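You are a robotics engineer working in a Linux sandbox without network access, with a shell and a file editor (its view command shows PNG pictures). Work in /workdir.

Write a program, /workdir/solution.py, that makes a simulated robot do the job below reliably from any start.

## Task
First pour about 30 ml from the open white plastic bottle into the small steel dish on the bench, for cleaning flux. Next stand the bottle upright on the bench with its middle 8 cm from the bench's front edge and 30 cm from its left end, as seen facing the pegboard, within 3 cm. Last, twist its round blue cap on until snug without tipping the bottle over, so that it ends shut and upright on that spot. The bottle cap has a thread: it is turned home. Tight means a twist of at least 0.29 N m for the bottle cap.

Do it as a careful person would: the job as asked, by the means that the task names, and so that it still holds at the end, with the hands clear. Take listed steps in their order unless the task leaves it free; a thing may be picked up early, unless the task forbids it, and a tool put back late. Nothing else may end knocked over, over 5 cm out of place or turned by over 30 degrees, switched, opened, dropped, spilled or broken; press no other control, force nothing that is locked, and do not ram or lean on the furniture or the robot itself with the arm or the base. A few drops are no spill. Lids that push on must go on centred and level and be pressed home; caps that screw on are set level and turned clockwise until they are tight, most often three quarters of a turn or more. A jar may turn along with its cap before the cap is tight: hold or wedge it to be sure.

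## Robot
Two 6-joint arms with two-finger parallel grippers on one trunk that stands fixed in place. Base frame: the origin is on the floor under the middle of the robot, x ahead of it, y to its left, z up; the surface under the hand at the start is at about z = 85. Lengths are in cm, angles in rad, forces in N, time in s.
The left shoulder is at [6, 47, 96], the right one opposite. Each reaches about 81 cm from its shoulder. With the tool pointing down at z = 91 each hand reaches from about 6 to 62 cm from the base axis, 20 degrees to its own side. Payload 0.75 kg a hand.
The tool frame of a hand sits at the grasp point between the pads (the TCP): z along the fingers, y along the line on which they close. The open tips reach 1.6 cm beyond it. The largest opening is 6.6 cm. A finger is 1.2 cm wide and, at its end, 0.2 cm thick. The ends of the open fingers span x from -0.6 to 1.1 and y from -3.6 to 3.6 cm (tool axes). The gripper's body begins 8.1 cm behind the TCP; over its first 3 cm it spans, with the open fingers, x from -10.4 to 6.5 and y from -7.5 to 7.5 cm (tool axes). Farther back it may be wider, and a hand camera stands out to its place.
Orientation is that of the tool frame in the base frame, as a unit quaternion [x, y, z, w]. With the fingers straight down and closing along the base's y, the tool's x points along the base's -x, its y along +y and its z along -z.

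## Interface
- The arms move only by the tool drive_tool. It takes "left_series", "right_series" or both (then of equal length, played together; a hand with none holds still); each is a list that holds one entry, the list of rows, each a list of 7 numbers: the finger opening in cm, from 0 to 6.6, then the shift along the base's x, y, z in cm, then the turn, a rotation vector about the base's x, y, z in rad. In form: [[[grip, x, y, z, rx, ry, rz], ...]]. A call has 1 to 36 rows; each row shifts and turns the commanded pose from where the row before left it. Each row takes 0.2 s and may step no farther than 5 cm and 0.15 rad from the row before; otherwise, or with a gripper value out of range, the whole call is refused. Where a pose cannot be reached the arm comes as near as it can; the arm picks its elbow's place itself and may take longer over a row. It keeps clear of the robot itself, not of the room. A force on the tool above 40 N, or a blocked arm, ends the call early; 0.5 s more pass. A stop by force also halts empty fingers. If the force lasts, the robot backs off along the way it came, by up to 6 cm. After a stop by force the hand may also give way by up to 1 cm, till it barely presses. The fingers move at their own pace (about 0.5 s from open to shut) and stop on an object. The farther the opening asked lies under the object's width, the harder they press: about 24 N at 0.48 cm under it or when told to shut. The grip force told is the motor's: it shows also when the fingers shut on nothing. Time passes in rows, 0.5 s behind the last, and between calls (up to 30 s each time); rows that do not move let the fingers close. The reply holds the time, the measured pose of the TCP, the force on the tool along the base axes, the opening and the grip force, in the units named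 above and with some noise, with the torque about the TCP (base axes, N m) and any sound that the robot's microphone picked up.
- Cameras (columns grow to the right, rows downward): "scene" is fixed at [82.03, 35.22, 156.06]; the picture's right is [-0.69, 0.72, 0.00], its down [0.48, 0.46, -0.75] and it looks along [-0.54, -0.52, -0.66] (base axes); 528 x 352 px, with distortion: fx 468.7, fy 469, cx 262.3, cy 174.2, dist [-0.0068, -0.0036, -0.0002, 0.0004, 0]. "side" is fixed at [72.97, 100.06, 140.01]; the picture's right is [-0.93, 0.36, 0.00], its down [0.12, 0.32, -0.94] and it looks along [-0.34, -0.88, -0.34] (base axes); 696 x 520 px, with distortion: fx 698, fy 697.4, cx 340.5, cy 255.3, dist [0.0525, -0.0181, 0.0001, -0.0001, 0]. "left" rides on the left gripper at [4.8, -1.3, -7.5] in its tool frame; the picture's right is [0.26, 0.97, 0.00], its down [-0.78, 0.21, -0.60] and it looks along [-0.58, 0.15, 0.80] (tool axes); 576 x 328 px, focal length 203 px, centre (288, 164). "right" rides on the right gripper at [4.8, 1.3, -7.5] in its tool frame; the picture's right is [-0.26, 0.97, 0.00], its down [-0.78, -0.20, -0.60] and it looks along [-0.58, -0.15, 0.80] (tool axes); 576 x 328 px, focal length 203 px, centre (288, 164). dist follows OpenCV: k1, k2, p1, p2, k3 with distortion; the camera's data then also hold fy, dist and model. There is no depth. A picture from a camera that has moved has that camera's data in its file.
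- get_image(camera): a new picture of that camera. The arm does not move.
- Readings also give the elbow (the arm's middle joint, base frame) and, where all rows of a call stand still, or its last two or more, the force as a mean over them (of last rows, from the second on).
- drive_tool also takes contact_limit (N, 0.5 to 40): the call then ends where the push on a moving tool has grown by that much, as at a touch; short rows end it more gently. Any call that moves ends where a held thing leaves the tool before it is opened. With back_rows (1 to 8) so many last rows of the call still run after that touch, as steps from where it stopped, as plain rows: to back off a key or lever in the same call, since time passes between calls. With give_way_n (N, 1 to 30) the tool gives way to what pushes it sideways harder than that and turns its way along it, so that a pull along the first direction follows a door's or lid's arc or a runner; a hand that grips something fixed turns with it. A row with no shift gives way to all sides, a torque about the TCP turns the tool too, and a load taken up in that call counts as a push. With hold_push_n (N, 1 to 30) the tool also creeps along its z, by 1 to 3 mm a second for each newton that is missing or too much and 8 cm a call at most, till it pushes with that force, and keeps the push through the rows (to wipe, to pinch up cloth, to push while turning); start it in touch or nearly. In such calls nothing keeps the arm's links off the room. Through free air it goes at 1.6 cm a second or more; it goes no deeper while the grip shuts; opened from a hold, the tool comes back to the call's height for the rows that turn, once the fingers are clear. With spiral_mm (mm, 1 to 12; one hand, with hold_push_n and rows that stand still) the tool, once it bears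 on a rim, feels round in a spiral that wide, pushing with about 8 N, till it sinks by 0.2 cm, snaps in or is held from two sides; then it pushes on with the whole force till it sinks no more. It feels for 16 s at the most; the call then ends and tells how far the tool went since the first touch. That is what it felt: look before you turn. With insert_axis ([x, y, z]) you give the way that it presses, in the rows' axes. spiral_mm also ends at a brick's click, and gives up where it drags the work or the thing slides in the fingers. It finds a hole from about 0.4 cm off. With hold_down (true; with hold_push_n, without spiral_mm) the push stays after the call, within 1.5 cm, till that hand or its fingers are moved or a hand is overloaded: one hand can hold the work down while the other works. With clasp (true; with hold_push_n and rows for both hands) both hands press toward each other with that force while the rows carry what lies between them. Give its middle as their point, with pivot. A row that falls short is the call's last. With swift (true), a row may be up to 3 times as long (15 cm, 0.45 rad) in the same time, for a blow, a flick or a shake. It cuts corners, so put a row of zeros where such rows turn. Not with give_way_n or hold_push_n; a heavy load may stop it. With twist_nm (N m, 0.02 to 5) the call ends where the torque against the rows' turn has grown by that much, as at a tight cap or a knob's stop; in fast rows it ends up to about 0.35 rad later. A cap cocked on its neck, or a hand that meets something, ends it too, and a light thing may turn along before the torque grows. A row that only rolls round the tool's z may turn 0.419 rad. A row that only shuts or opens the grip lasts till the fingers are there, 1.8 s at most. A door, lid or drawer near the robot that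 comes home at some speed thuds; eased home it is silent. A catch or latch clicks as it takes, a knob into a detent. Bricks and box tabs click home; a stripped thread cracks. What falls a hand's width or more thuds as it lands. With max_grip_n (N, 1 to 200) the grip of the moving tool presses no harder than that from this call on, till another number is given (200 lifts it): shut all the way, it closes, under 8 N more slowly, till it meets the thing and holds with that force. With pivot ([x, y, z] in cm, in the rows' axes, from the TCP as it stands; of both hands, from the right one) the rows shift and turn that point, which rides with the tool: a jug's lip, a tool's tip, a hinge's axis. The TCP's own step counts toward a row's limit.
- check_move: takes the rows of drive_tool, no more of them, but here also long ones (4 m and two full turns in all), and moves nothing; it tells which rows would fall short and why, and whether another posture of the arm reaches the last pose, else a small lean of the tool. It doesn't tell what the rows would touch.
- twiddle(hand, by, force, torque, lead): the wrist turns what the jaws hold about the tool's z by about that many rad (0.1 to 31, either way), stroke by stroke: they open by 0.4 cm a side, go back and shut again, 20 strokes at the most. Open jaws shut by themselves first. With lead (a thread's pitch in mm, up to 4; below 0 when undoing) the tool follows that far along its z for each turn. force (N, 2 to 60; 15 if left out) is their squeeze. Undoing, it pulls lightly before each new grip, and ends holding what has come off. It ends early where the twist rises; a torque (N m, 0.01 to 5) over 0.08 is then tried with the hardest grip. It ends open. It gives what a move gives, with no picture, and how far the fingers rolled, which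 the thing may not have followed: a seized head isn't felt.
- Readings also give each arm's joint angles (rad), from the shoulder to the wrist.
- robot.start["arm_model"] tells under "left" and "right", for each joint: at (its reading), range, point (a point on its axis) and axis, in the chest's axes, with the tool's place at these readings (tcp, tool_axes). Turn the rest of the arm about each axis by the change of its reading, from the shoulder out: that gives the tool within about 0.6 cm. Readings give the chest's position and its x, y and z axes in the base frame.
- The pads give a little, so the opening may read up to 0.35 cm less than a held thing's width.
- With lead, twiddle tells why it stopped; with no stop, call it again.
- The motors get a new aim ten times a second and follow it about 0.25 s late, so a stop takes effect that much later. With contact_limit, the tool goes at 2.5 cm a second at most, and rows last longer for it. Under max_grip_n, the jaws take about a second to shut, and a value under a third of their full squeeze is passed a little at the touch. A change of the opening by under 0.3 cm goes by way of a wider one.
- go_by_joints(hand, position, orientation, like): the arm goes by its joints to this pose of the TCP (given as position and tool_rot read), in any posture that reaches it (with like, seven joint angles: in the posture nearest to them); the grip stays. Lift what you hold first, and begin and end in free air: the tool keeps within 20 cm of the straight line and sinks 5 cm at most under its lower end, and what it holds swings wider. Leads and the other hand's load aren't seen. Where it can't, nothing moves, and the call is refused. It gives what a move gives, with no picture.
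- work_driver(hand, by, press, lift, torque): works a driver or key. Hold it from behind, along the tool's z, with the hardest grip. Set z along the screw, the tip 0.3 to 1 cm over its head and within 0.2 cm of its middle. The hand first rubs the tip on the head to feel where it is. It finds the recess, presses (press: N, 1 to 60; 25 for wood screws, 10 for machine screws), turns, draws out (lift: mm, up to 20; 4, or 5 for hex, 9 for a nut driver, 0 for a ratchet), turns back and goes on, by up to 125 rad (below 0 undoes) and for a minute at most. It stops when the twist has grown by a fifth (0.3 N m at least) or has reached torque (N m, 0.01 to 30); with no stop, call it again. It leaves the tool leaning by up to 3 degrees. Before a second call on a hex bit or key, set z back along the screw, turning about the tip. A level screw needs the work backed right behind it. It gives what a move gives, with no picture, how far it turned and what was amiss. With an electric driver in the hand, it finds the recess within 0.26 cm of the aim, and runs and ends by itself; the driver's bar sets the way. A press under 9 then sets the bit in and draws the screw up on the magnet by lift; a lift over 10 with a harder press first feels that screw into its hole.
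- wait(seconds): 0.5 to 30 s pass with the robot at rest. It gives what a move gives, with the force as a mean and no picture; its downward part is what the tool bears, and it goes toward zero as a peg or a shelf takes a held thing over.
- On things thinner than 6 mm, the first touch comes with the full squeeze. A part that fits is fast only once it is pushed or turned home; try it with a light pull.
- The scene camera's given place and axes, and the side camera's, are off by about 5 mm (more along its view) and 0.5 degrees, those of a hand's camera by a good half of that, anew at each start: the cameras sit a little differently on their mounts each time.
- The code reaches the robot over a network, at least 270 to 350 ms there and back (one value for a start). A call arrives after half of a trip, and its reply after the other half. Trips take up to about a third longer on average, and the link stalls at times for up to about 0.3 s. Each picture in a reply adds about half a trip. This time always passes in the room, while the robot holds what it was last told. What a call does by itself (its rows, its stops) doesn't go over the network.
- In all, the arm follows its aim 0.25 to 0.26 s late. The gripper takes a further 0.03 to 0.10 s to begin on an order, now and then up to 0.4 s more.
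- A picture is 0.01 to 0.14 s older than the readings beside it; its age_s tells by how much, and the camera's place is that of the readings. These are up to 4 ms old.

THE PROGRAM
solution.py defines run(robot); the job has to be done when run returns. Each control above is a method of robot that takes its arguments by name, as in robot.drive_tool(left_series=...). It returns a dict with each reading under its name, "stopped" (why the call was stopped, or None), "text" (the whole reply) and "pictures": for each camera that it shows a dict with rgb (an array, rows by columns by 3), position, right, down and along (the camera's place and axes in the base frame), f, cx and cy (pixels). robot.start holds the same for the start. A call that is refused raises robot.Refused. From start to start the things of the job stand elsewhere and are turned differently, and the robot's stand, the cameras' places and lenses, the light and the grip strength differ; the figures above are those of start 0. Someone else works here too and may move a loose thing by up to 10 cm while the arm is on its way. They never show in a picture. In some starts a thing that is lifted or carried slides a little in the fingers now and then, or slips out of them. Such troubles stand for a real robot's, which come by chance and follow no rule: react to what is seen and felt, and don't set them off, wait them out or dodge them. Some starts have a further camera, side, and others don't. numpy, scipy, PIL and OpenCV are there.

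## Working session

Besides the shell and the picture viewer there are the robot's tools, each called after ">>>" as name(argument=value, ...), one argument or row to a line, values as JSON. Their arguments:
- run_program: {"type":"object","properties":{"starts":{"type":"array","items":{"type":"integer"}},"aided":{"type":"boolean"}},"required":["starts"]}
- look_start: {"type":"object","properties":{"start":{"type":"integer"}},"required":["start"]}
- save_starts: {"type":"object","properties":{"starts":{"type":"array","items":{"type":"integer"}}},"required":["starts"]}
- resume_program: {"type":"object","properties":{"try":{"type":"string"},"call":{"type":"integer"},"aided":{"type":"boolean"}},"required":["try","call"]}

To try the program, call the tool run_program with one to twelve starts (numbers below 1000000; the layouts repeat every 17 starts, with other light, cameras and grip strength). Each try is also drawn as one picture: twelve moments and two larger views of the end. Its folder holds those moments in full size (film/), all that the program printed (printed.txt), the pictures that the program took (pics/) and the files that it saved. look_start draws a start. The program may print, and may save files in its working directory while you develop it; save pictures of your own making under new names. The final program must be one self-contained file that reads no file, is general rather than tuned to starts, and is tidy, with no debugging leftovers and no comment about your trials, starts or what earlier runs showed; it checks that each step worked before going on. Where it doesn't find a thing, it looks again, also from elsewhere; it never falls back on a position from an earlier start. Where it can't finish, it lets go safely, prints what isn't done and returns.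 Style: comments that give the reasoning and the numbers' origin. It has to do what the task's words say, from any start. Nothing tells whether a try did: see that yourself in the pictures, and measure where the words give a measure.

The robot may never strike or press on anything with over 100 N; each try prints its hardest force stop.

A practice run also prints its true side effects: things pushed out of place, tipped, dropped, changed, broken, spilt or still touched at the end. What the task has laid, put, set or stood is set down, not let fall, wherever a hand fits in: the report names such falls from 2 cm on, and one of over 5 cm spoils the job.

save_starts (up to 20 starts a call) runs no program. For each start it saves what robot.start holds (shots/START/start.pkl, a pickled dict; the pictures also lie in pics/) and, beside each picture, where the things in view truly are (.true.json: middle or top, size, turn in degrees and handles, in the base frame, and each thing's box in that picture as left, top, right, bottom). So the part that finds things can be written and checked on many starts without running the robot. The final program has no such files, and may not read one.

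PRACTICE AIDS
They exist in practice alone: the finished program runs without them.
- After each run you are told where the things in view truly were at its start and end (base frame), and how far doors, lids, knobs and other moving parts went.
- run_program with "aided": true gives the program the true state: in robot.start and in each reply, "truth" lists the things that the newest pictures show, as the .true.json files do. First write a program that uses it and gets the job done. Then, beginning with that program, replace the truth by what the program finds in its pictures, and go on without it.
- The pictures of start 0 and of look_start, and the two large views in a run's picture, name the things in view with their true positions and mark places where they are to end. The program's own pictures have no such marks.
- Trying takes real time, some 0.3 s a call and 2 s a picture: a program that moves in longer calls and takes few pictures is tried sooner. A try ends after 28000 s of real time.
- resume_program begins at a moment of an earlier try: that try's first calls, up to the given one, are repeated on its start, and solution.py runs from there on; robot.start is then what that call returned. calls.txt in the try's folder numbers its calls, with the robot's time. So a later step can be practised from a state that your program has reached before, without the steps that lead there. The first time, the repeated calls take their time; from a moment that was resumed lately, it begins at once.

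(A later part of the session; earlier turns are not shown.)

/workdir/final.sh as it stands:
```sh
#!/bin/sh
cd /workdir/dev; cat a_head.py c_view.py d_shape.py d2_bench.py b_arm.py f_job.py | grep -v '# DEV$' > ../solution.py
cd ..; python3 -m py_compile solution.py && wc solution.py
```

>>> run_program(
  starts=[348,345],
  aided=true,
)

```text
start 348: the program ran to its end; ended at 212 s after 116 calls; force stops 0; side effects: alcohol tipped; spilled 94 ml or g; alcohol is still touched; something was spilt; picture: runs/041_start348/film.png
truly, at the start (base frame, cm): alcohol bottle middle [31.2, 5.2, 91.4], turned -95.0 degrees; steel dish middle [31.4, 14.9, 86.6], turned -29.0 degrees; bench left end top [41.0, 0.0, 85.0], turned -90.0 degrees; bottle cap middle [30.0, -20.0, 85.8], turned -90.0 degrees; spare memory chip middle [50.2, -16.5, 85.8], turned -95.0 degrees; windowed chip middle [50.3, -22.2, 85.9], turned -92.0 degrees; chip tray middle [52.2, -20.0, 85.4], turned -90.0 degrees; tester socket lever middle [53.5, -31.0, 90.1], turned to 0.0 degrees (shut 0.0, open 85.0); spare memory chip middle [54.2, -16.5, 85.8], turned -86.0 degrees; windowed chip middle [54.1, -22.2, 85.9], turned -87.0 degrees; flux brush middle [49.2, 8.4, 86.0], turned -86.0 degrees; test key middle [54.2, -37.0, 87.8], slid to -0.0 (shut 0.0, open 0.2); memory chip tester middle [56.8, -34.0, 87.2], turned -90.0 degrees; block battery middle [60.2, -26.4, 85.8], turned -6.0 degrees; cartridge middle [60.9, -7.7, 86.0], turned -85.0 degrees; block battery middle [62.0, -33.0, 88.8], turned -90.0 degrees
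truly, at the end (base frame, cm): alcohol bottle middle [45.4, 30.7, 99.6], turned 104.0 degrees; steel dish middle [31.4, 14.9, 86.6], turned -29.0 degrees; bench left end top [41.0, 0.0, 85.0], turned -90.0 degrees; flux brush middle [49.2, 8.4, 86.0], turned -86.0 degrees; bottle cap middle [30.0, -20.0, 85.8], turned -90.0 degrees; cartridge middle [60.9, -0.2, 86.0], turned -93.0 degrees; tester socket lever middle [53.5, -31.0, 90.1], turned to 0.0 degrees (shut 0.0, open 85.0); windowed chip middle [50.3, -22.2, 85.9], turned -92.0 degrees; spare memory chip middle [50.2, -16.5, 85.8], turned -95.0 degrees; chip tray middle [52.2, -20.0, 85.4], turned -90.0 degrees; windowed chip middle [54.1, -22.2, 85.9], turned -87.0 degrees; memory chip tester middle [56.8, -34.0, 87.2], turned -90.0 degrees; spare memory chip middle [54.2, -16.5, 85.8], turned -86.0 degrees; cartridge middle [60.9, -7.7, 86.0], turned -85.0 degrees
truly, parts that move: tester socket lever turns from 0 (shut) to 85 (open) degrees: 0 at the start, 0 to 0 on the way, 0 at the end; test key slides from 0 (shut) to 2 (open) mm: -0 at the start, -0 to -0 on the way, -0 at the end
estimate 28.1
emptied at [ 45.  30. 101.] [-0.6  -0.35 -0.71]

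start 345: the program ran to its end; ended at 232 s after 140 calls; force stops 0; side effects: alcohol tipped; spilled 85 ml or g; alcohol is still touched; something was spilt; picture: runs/041_start345/film.png
truly, at the start (base frame, cm): alcohol bottle middle [43.5, -7.2, 91.4], turned -175.0 degrees; steel dish middle [42.9, 14.8, 86.6], turned -78.0 degrees; bench left end top [41.0, 5.0, 85.0], turned -90.0 degrees; bottle cap middle [30.0, -15.0, 85.8], turned -90.0 degrees; windowed chip middle [50.3, -17.2, 85.9], turned -92.0 degrees; tester socket lever middle [53.5, -26.0, 90.1], turned to 0.0 degrees (shut 0.0, open 85.0); spare memory chip middle [50.2, -11.5, 85.8], turned -95.0 degrees; chip tray middle [52.2, -15.0, 85.4], turned -90.0 degrees; windowed chip middle [54.1, -17.2, 85.9], turned -87.0 degrees; spare memory chip middle [54.2, -11.5, 85.8], turned -86.0 degrees; flux brush middle [49.2, 1.1, 86.0], turned -86.0 degrees; test key middle [54.2, -32.0, 87.8], slid to -0.0 (shut 0.0, open 0.2); memory chip tester middle [56.8, -29.0, 87.2], turned -90.0 degrees; block battery middle [60.2, -21.4, 85.8], turned -6.0 degrees; block battery middle [62.0, -28.0, 88.8], turned -90.0 degrees; cartridge middle [60.9, -2.7, 86.0], turned -85.0 degrees
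truly, at the end (base frame, cm): alcohol bottle middle [29.8, 29.3, 103.4], turned 152.0 degrees; steel dish middle [42.9, 14.8, 86.6], turned -77.0 degrees; bench left end top [41.0, 5.0, 85.0], turned -90.0 degrees; bottle cap middle [30.0, -15.0, 85.8], turned -90.0 degrees; tester socket lever middle [53.5, -26.0, 90.1], turned to 0.0 degrees (shut 0.0, open 85.0); flux brush middle [49.2, 1.1, 86.0], turned -86.0 degrees; windowed chip middle [50.3, -17.2, 85.9], turned -92.0 degrees; test key middle [54.2, -32.0, 87.8], slid to -0.0 (shut 0.0, open 0.2); spare memory chip middle [50.2, -11.5, 85.8], turned -95.0 degrees; chip tray middle [52.2, -15.0, 85.4], turned -90.0 degrees; cartridge middle [60.9, 4.8, 86.0], turned -93.0 degrees; windowed chip middle [54.1, -17.2, 85.9], turned -87.0 degrees; memory chip tester middle [56.8, -29.0, 87.2], turned -90.0 degrees; spare memory chip middle [54.2, -11.5, 85.8], turned -86.0 degrees
truly, parts that move: tester socket lever turns from 0 (shut) to 85 (open) degrees: 0 at the start, 0 to 0 on the way, 0 at the end; test key slides from 0 (shut) to 2 (open) mm: -0 at the start, -0 to -0 on the way, -0 at the end; eraser timer dial turns from 0 (shut) to 270 (open) degrees: 0 at the start, 0 to 0 on the way, 0 at the end; eraser drawer slides from 0 (shut) to 85 (open) mm: 0 at the start, 0 to 0 on the way, 0 at the end; eraser start key slides from 0 (shut) to 2 (open) mm: -0 at the start, -0 to -0 on the way, -0 at the end
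estimate 33.5
emptied at [ 30.  30. 101.] [-0.62 -0.27 -0.74]
```

```bash
cd /workdir && ./final.sh && grep -n "DEV\|note(\|tell(\|\.tag" solution.py; python3 -m pyflakes solution.py 2>/dev/null; cat solution.py | sed -n 1,330p
```

```text
 1534 10179 79649 solution.py
"""Pour 30 ml from the bottle into the dish, stand the bottle on its spot, and screw its cap on."""
from collections import namedtuple
from contextlib import suppress
from itertools import product

import cv2
import numpy as np
from scipy.spatial.transform import Rotation

POUR_ML = 30.0                     # these five come from the task; lengths are in cm throughout
FROM_FRONT, FROM_END = 8.0, 30.0
TIGHT_NM = 0.29
BENCH_Z = 85.0

UP = np.array([0.0, 0.0, 1.0])
DEG = np.pi / 180


class Trouble(Exception):
    """A step did not work, and trying again did not help."""


class OutOfReach(Trouble):
    """An arm cannot get to where it is needed."""


def unit(v):
    return np.asarray(v, float) / np.linalg.norm(v)


def dot(a, b):
    return np.einsum("...k,...k", a, b)


def turn(vector):
    return cv2.Rodrigues(np.asarray(vector, float))[0]


def turn_of(matrix):
    return Rotation.from_matrix(matrix).as_rotvec()


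def turn_between(a, b):
    """The smallest turn that takes the direction a to b."""
    axis = np.cross(a, b)
    size = np.linalg.norm(axis)
    return turn(axis / size * np.arctan2(size, a @ b)) if size > 1e-9 else np.eye(3)


def angle_between(a, b):
    return np.arctan2(np.linalg.norm(np.cross(a, b)), a @ b)


def heading(azimuth):
    return np.array([np.cos(azimuth), np.sin(azimuth), 0.0])


def aim(azimuth, pitch):
    """Tool axes with the fingers towards `azimuth`, `pitch` below level, closing level."""
    ahead = heading(azimuth)
    z = ahead * np.cos(pitch) - UP * np.sin(pitch)
    x = -ahead * np.sin(pitch) - UP * np.cos(pitch)
    return np.column_stack([x, np.cross(z, x), z])


def eased(steps):
    """Fractions from 0 to 1 that start and end gently; the longest step is 1.5 / steps."""
    t = np.linspace(0, 1, steps + 1)
    return t * t * (3 - 2 * t)


# ---------------------------------------------------------------- pictures

GREY, BLUE, LEVEL = range(3)       # a picture's planes: brightness, blueness, brightness round about


class View:
    """A picture, freed of distortion and colour cast, with the pose of its camera."""

    def __init__(self, picture, hand=None):
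        self.focal = np.array([picture["f"], picture.get("fy", picture["f"])])
        self.centre = np.array([picture["cx"], picture["cy"]]) - 0.5
        self.eye = np.array(picture["position"], float)
        self.axes = Rotation.from_matrix([picture[name] for name in ("right", "down", "along")]).as_matrix()
        self.hand = hand           # for a hand's camera: TCP, tool axes and opening
        self.screens = []          # balls (x, y, z, radius) round whatever hides a part of the picture
        rgb = np.asarray(picture["rgb"], np.float32)
        if "dist" in picture:
            lens = np.array([[self.focal[0], 0, self.centre[0]], [0, self.focal[1], self.centre[1]], [0, 0, 1]])
            rgb = cv2.undistort(rgb, lens, np.array(picture["dist"], float))
        grey = rgb.mean(axis=2)
        lit = (grey > 25) & (grey < 230)
        if lit.any():              # most of the room is grey, so the median colour is the cast
            rgb = rgb / np.median(rgb[lit] / grey[lit, None], axis=0)
        # The 15 keeps the grain of dark places from counting as contrast.
        self.planes = np.dstack([grey, rgb[..., 2] - rgb[..., 0], cv2.GaussianBlur(grey, (0, 0), 3) + 15])

    def project(self, points):
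        local = (points - self.eye) @ self.axes.T
        return local[..., :2] / np.maximum(local[..., 2:], 0.1) * self.focal + self.centre

    def rays(self, pixels):
        flat = (pixels - self.centre) / self.focal
        rays = np.concatenate([flat, np.ones_like(flat[..., :1])], axis=-1) @ self.axes
        return rays / np.linalg.norm(rays, axis=-1, keepdims=True)

    def at_height(self, point, height):
        """Where the line of sight through a point passes this height."""
        return self.eye + (point - self.eye) * (height - self.eye[2]) / (point[2] - self.eye[2])

    def sees(self, points):
        """Which points lie in the picture, and not behind one of this hand's fingers."""
        pixels = self.project(points)
        seen = np.all((pixels > 2) & (pixels < np.array(self.planes.shape[1::-1]) - 3), axis=-1)
        sight = points - self.eye
        for ball in self.screens:
            middle = ball[:3] - self.eye
            seen &= sight @ middle < np.sqrt(max(middle @ middle - ball[3] ** 2, 0) * dot(sight, sight))
        if self.hand:
            place, rot, opening = self.hand
            eye, points = (self.eye - place) @ rot, (points - place) @ rot
            # The tips end at z = 1.6 and x = 1.1; behind them a finger widens by about 0.35 cm a cm.
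            # A line of sight is tested where it passes the tips, or just short of its end.
            share = np.minimum((1.9 - eye[2]) / np.maximum(points[..., 2] - eye[2], 0.1), 0.97)
            x, y, z = (eye[k] + share * (points[..., k] - eye[k]) for k in range(3))
            seen &= (abs(y) < opening / 2 - 0.1) | (x > 1.9 - 0.37 * z)
        return seen


def sample(image, pixels):
    """The image's values at these pixels (any shape, column and row last)."""
    flat = np.asarray(pixels, np.float32).reshape(-1, 2)
    padded = np.resize(flat, (len(flat) // 1024 + 1, 1024, 2))     # remap takes no long strips
    values = cv2.remap(image, padded, None, cv2.INTER_LINEAR, borderMode=cv2.BORDER_REPLICATE)
    return values.reshape(-1, *image.shape[2:])[:len(flat)].reshape(pixels.shape[:-1] + image.shape[2:])


# ---------------------------------------------------------------- round things

# How an edge shows: the plane, weights for three samples across it, whether its sign is free,
# and the contrast (as a share of the brightness round about) from which it counts in full.
CONTOUR = (GREY, (1, 0, -1), True, 0.2)
BLUE_ENDS = (BLUE, (1, 0, -1), False, 0.3)
BLUE_BEGINS = (BLUE, (-1, 0, 1), False, 0.3)
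BRIGHT_ENDS = (GREY, (1, 0, -1), False, 0.2)
BRIGHT_BEGINS = (GREY, (-1, 0, 1), False, 0.2)
DARK_LINE = (GREY, (0.5, -1, 0.5), False, 0.3)
BRIGHT_LINE = (GREY, (-0.5, 1, -0.5), False, 0.25)

# An edge point: its radius, height and angle from the side nearest to the camera; on a smooth
# contour, which of the two sides; the (radial, axial) normals of the faces that meet there and the
# way across it; whether it is a mark and no contour; and how it shows.
EDGE = np.dtype([("r", float), ("z", float), ("angle", float), ("side", int), ("face", float, 2),
                 ("other", float, 2), ("across", float, 2), ("mark", bool),
                 ("plane", int), ("taps", float, 3), ("free", bool), ("contrast", float)])

Seen = namedtuple("Seen", "foot axis match")    # a thing's pose, and the share of its edges that are there


class Outline:
    """Where a round thing's edges fall in a view, for many places of its foot at once."""

    def __init__(self, edges, view, feet, axis):
        sight = view.eye - feet
        rise = (sight @ axis)[:, None]
        near = sight - rise * axis
        distance = np.linalg.norm(near, axis=1, keepdims=True) + 1e-9
        near = (near / distance)[:, None]
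        beside = np.cross(axis, near)
        up, face, other = rise - edges["z"], edges["face"].T, edges["other"].T
        grazing = (edges["r"] - face[1] / (face[0] + 1e-9) * up) / distance
        angle = np.where(edges["side"], edges["side"] * np.arccos(np.clip(grazing, -1, 1)), edges["angle"])
        out = distance * np.cos(angle) - edges["r"]
        face, other = ((normal[0] * out + normal[1] * up) / np.hypot(out, up) for normal in (face, other))
        # A corner is on the contour where just one of its two faces is turned to the camera.
        due = np.where(edges["side"], abs(grazing) < 1, np.where(edges["mark"], abs(face - 1) < 0.75, face * other < 0))
        due |= ~edges["face"].any(axis=1)
        used = due.any(axis=0)
        self.edges = edges = edges[used]
        cos, sin = np.cos(angle[:, used, None]), np.sin(angle[:, used, None])
        radial = cos * near + sin * beside
        self.points = feet[:, None] + edges["r"][:, None] * radial + edges["z"][:, None] * axis
        self.pixels = view.project(self.points)
        tangent = np.where(edges["side"][:, None], edges["face"][:, :1] * axis - edges["face"][:, 1:] * radial,
                           cos * beside - sin * near)
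        sight = self.points - view.eye
        across = np.cross(sight, tangent)
        # An edge seen end-on crowds its points into a few pixels, so each of them counts for less.
        self.due = due[:, used] * np.linalg.norm(across, axis=-1) / np.linalg.norm(sight, axis=-1)
        self.seen = self.due * view.sees(self.points)
        across *= np.sign(dot(across, edges["across"][:, :1] * radial + edges["across"][:, 1:] * axis))[..., None]
        across /= np.linalg.norm(across @ view.axes[:2].T, axis=-1, keepdims=True) + 1e-9
        self.normals = across @ view.axes[:2].T
        # How many pixels a shift of 1 cm along each base axis moves an edge along its normal.
        self.gain = across * view.focal[0] / np.maximum(sight @ view.axes[2], 0.1)[..., None]

    def strength(self, planes, width, offsets=0.0):
        """How clearly each edge shows `offsets` pixels along its normal, with taps `width` apart."""
        taps = offsets + np.array([[-width], [0], [width]])
        values = sample(planes, self.pixels[:, :, None] + taps * self.normals[:, :, None])
        values = np.where(self.edges["plane"][:, None] == BLUE, values[..., BLUE], values[..., GREY])
        response = dot(values, self.edges["taps"]) / (sample(planes, self.pixels)[..., LEVEL] * self.edges["contrast"])
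        return np.where(self.edges["free"], abs(response), response)

    def match(self, found, kinds):
        """The share of the edges that were found. Contour and marks must both be there, a hidden
        edge counts a little against a guess, and very few edge points prove nothing."""
        shares = []
        for kind in kinds:
            seen, due = (np.where(self.edges["mark"] == kind, which, 0) for which in (self.seen, self.due))
            shares.append(np.sum(found * seen, axis=-1) / (np.sum(0.6 * seen + 0.4 * due, axis=-1) + 1))
        return np.prod(np.maximum(shares, 0), axis=0) ** (1 / len(shares))


class Shape:
    """A body of revolution, as the edges that it shows: its contour, and circles marked on it.

    The profile lists (radius, height) from the foot up. A mark is (radius, height, look, facing);
    it shows where a surface with the normal `facing` would, or all round if that is None.
    """

    def __init__(self, name, profile, contour, marks, spacing, sure):
        self.name, self.sure = name, sure      # from the match `sure` on, a find is believed
        corners = np.array([(0, 0), *profile, (0, profile[-1][1])], float)
        self.profile, (self.radius, self.height) = corners[1:-1], corners.max(axis=0)
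        normals = [unit((b[1] - a[1], a[0] - b[0])) for a, b in zip(corners, corners[1:])]
        edges = []

        def round_about(radius):
            count = max(12, int(2 * np.pi * radius / spacing))
            return (np.arange(count) + 0.5) * 2 * np.pi / count - np.pi

        if contour:
            for corner, below, above in zip(corners[1:], normals, normals[1:]):
                if below[0] * above[1] > below[1] * above[0]:
                    edges += [(*corner, angle, 0, below, above, below + above, False, *contour)
                              for angle in round_about(corner[0])]
            for a, b, normal in zip(corners[1:], corners[2:], normals[1:-1]):
                count = int(np.linalg.norm(b - a) / spacing) + 1
                edges += [(*(a + (b - a) * (k + 0.5) / count), 0, side, normal, normal, normal, False, *contour)
                          for k in range(count) for side in (-1, 1)]
        for radius, height, look, facing, (first, last) in marks:
            normal, across = (unit(facing), (0, 1)) if facing else ((0, 0), (1, 0))
            edges += [(radius, height, angle, 0, normal, normal, across, True, *look)
                      for angle in round_about(radius) if first * DEG <= abs(angle) < last * DEG]
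        self.edges = np.array(edges, EDGE)
        self.kinds = np.unique(self.edges["mark"])

    def balls(self, foot, axis=UP, margin=0.0):
        """Balls (x, y, z, radius) that stand in for it: along its axis, or in a ring if it is flat."""
        if self.height < self.radius:
            ring = [foot + UP * self.height / 2 + heading(k * np.pi / 5) * (self.radius - self.height / 2) for k in range(10)]
            return np.column_stack([ring, np.full(10, 0.6 * self.height + margin)])
        count = int(self.height / self.radius) + 1
        heights = (np.arange(count) + 0.5) * self.height / count
        radii = np.interp(heights - self.radius / 2, self.profile[:, 1], self.profile[:, 0])
        return np.column_stack([foot + np.outer(heights, axis), 1.15 * radii + margin])

    def fit(self, view, foot, axis, **doubt):
        """The best fit from guesses a little nearer and farther, as shading can pass for a narrower contour."""
        sight = foot + axis * self.height / 2 - view.eye
        return max((self.pull(view, foot + sight * share, axis, **doubt) for share in (-0.06, -0.03, 0, 0.03, 0.06)),
                   key=lambda seen: seen.match)

    def pull(self, view, foot, axis, shift=1.0, lean=4 * DEG, reach=0.5):
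        """Pull a guess onto the picture's edges, looking up to `reach` cm for them.

        `shift` (cm, or one value for each base axis) and `lean` tell how far the guess may be off.
        """
        middle = foot + axis * self.height / 2
        scale = view.focal[0] / max((middle - view.eye) @ view.axes[2], 2)
        trust = np.diag(np.r_[np.ones(3) / shift, np.ones(3) / lean] ** 2)
        moved = np.zeros(6)
        for window in [*np.geomspace(max(2.5, reach * scale), 1.5, 8), 1.5, 1.5]:
            outline = Outline(self.edges, view, foot[None], axis)
            if outline.seen.sum() < 4:
                return Seen(foot, axis, 0.0)
            offsets = np.arange(-int(2 * window) - 1, int(2 * window) + 2) / 2
            strength = outline.strength(view.planes, 1.5, offsets[:, None, None, None])
            before, here, after, offsets = strength[:-2], strength[1:-1], strength[2:], offsets[1:-1]
            # Of the peaks along each normal, a clear one near the guess wins.
            merit = np.where((here >= before) & (here > after), np.tanh(here), 0)
            best = np.argmax(merit / (1 + (offsets[:, None] / window) ** 2), axis=0), np.arange(here.shape[1])
            bend = np.minimum(before + after - 2 * here, -1e-6)[best]
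            gap = offsets[best[0]] + np.clip((before - after)[best] / (4 * bend), -0.25, 0.25)
            clear = np.maximum(merit[best], 0) * outline.seen[0]
            slopes = np.hstack([outline.gain[0], np.cross(outline.points[0] - middle, outline.gain[0])])
            step = np.zeros(6)
            for _ in range(4):     # edges that disagree with the rest lose their say
                weight = clear / (1 + ((gap - slopes @ step) / (0.6 * window)) ** 2) ** 2 / max(1, window / 3) ** 2
                step = np.linalg.solve(slopes.T * weight @ slopes + trust, slopes.T * weight @ gap - trust @ moved)
            moved += step
            middle, axis = middle + step[:3], turn(step[3:]) @ axis
            foot = middle - axis * self.height / 2
        return Seen(foot, axis, float(outline.match(clear / (1 + (gap - slopes @ step) ** 4), self.kinds)[0]))

    def scores(self, view, planes, width, feet, every):
        """A rough match for each of many upright guesses, from every so-manieth edge point."""
        outlines = (Outline(self.edges[::every], view, some, UP) for some in np.array_split(feet, len(feet) // 2000 + 1))
        return np.concatenate([o.match(np.tanh(o.strength(planes, width)), self.kinds) for o in outlines])

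    def search(self, view, around, within):
        """The likeliest places, best first, where this thing stands on the bench near `around`."""
        middle = np.array([around[0], around[1], BENCH_Z + self.height / 2])
        # Guesses lie a third of a cm apart across the view, and 7 % apart along it.
        pixel = max(0.8, 0.17 * view.focal[0] / np.linalg.norm(middle - view.eye))
        height, width = view.planes.shape[:2]
        rays = view.rays(np.mgrid[0:width:2 * pixel, 0:height:2 * pixel].reshape(2, -1).T)
        # A hand's camera truly sits up to 1.5 cm and 0.1 rad from its reading.
        shift, lean = (1.5, 0.1) if view.hand else (0.3, 0.003)
        feet = []
        for distance in 6 * 1.07 ** np.arange(56):
            off = view.eye + rays * distance - middle
            slack = shift + distance * (0.035 * abs(rays[:, 2]) + lean * np.hypot(rays[:, 0], rays[:, 1]))
            feet.append(off[(abs(off[:, 2]) < slack) & (np.hypot(off[:, 0], off[:, 1]) < within)])
        feet = np.concatenate(feet) + middle - UP * self.height / 2
        if not len(feet):
            return []
        soft = cv2.GaussianBlur(view.planes, (0, 0), 0.7 * pixel)
        feet = feet[np.argsort(-self.scores(view, soft, 2 * pixel, feet, 5))[:2000]]
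        scores, finds = self.scores(view, soft, 2 * pixel, feet, 1), []
        rays = (feet - view.eye) / np.linalg.norm(feet - view.eye, axis=1, keepdims=True)
        while len(finds) < 6 and scores.max() > 0.5 * max([0.2] + [find.match for find in finds]):
            best = np.argmax(scores)
            foot = feet[best]
            if not view.hand:      # a fixed camera is good enough to put the guess on the bench
                foot = view.at_height(foot, BENCH_Z)
            fit = self.fit if view.hand else self.pull
            finds.append(fit(view, foot, UP, shift=np.array([3, 3, shift]), lean=lean))
            scores[np.linalg.norm(rays - rays[best], axis=1) < 4 * pixel / view.focal[0]] = 0
```

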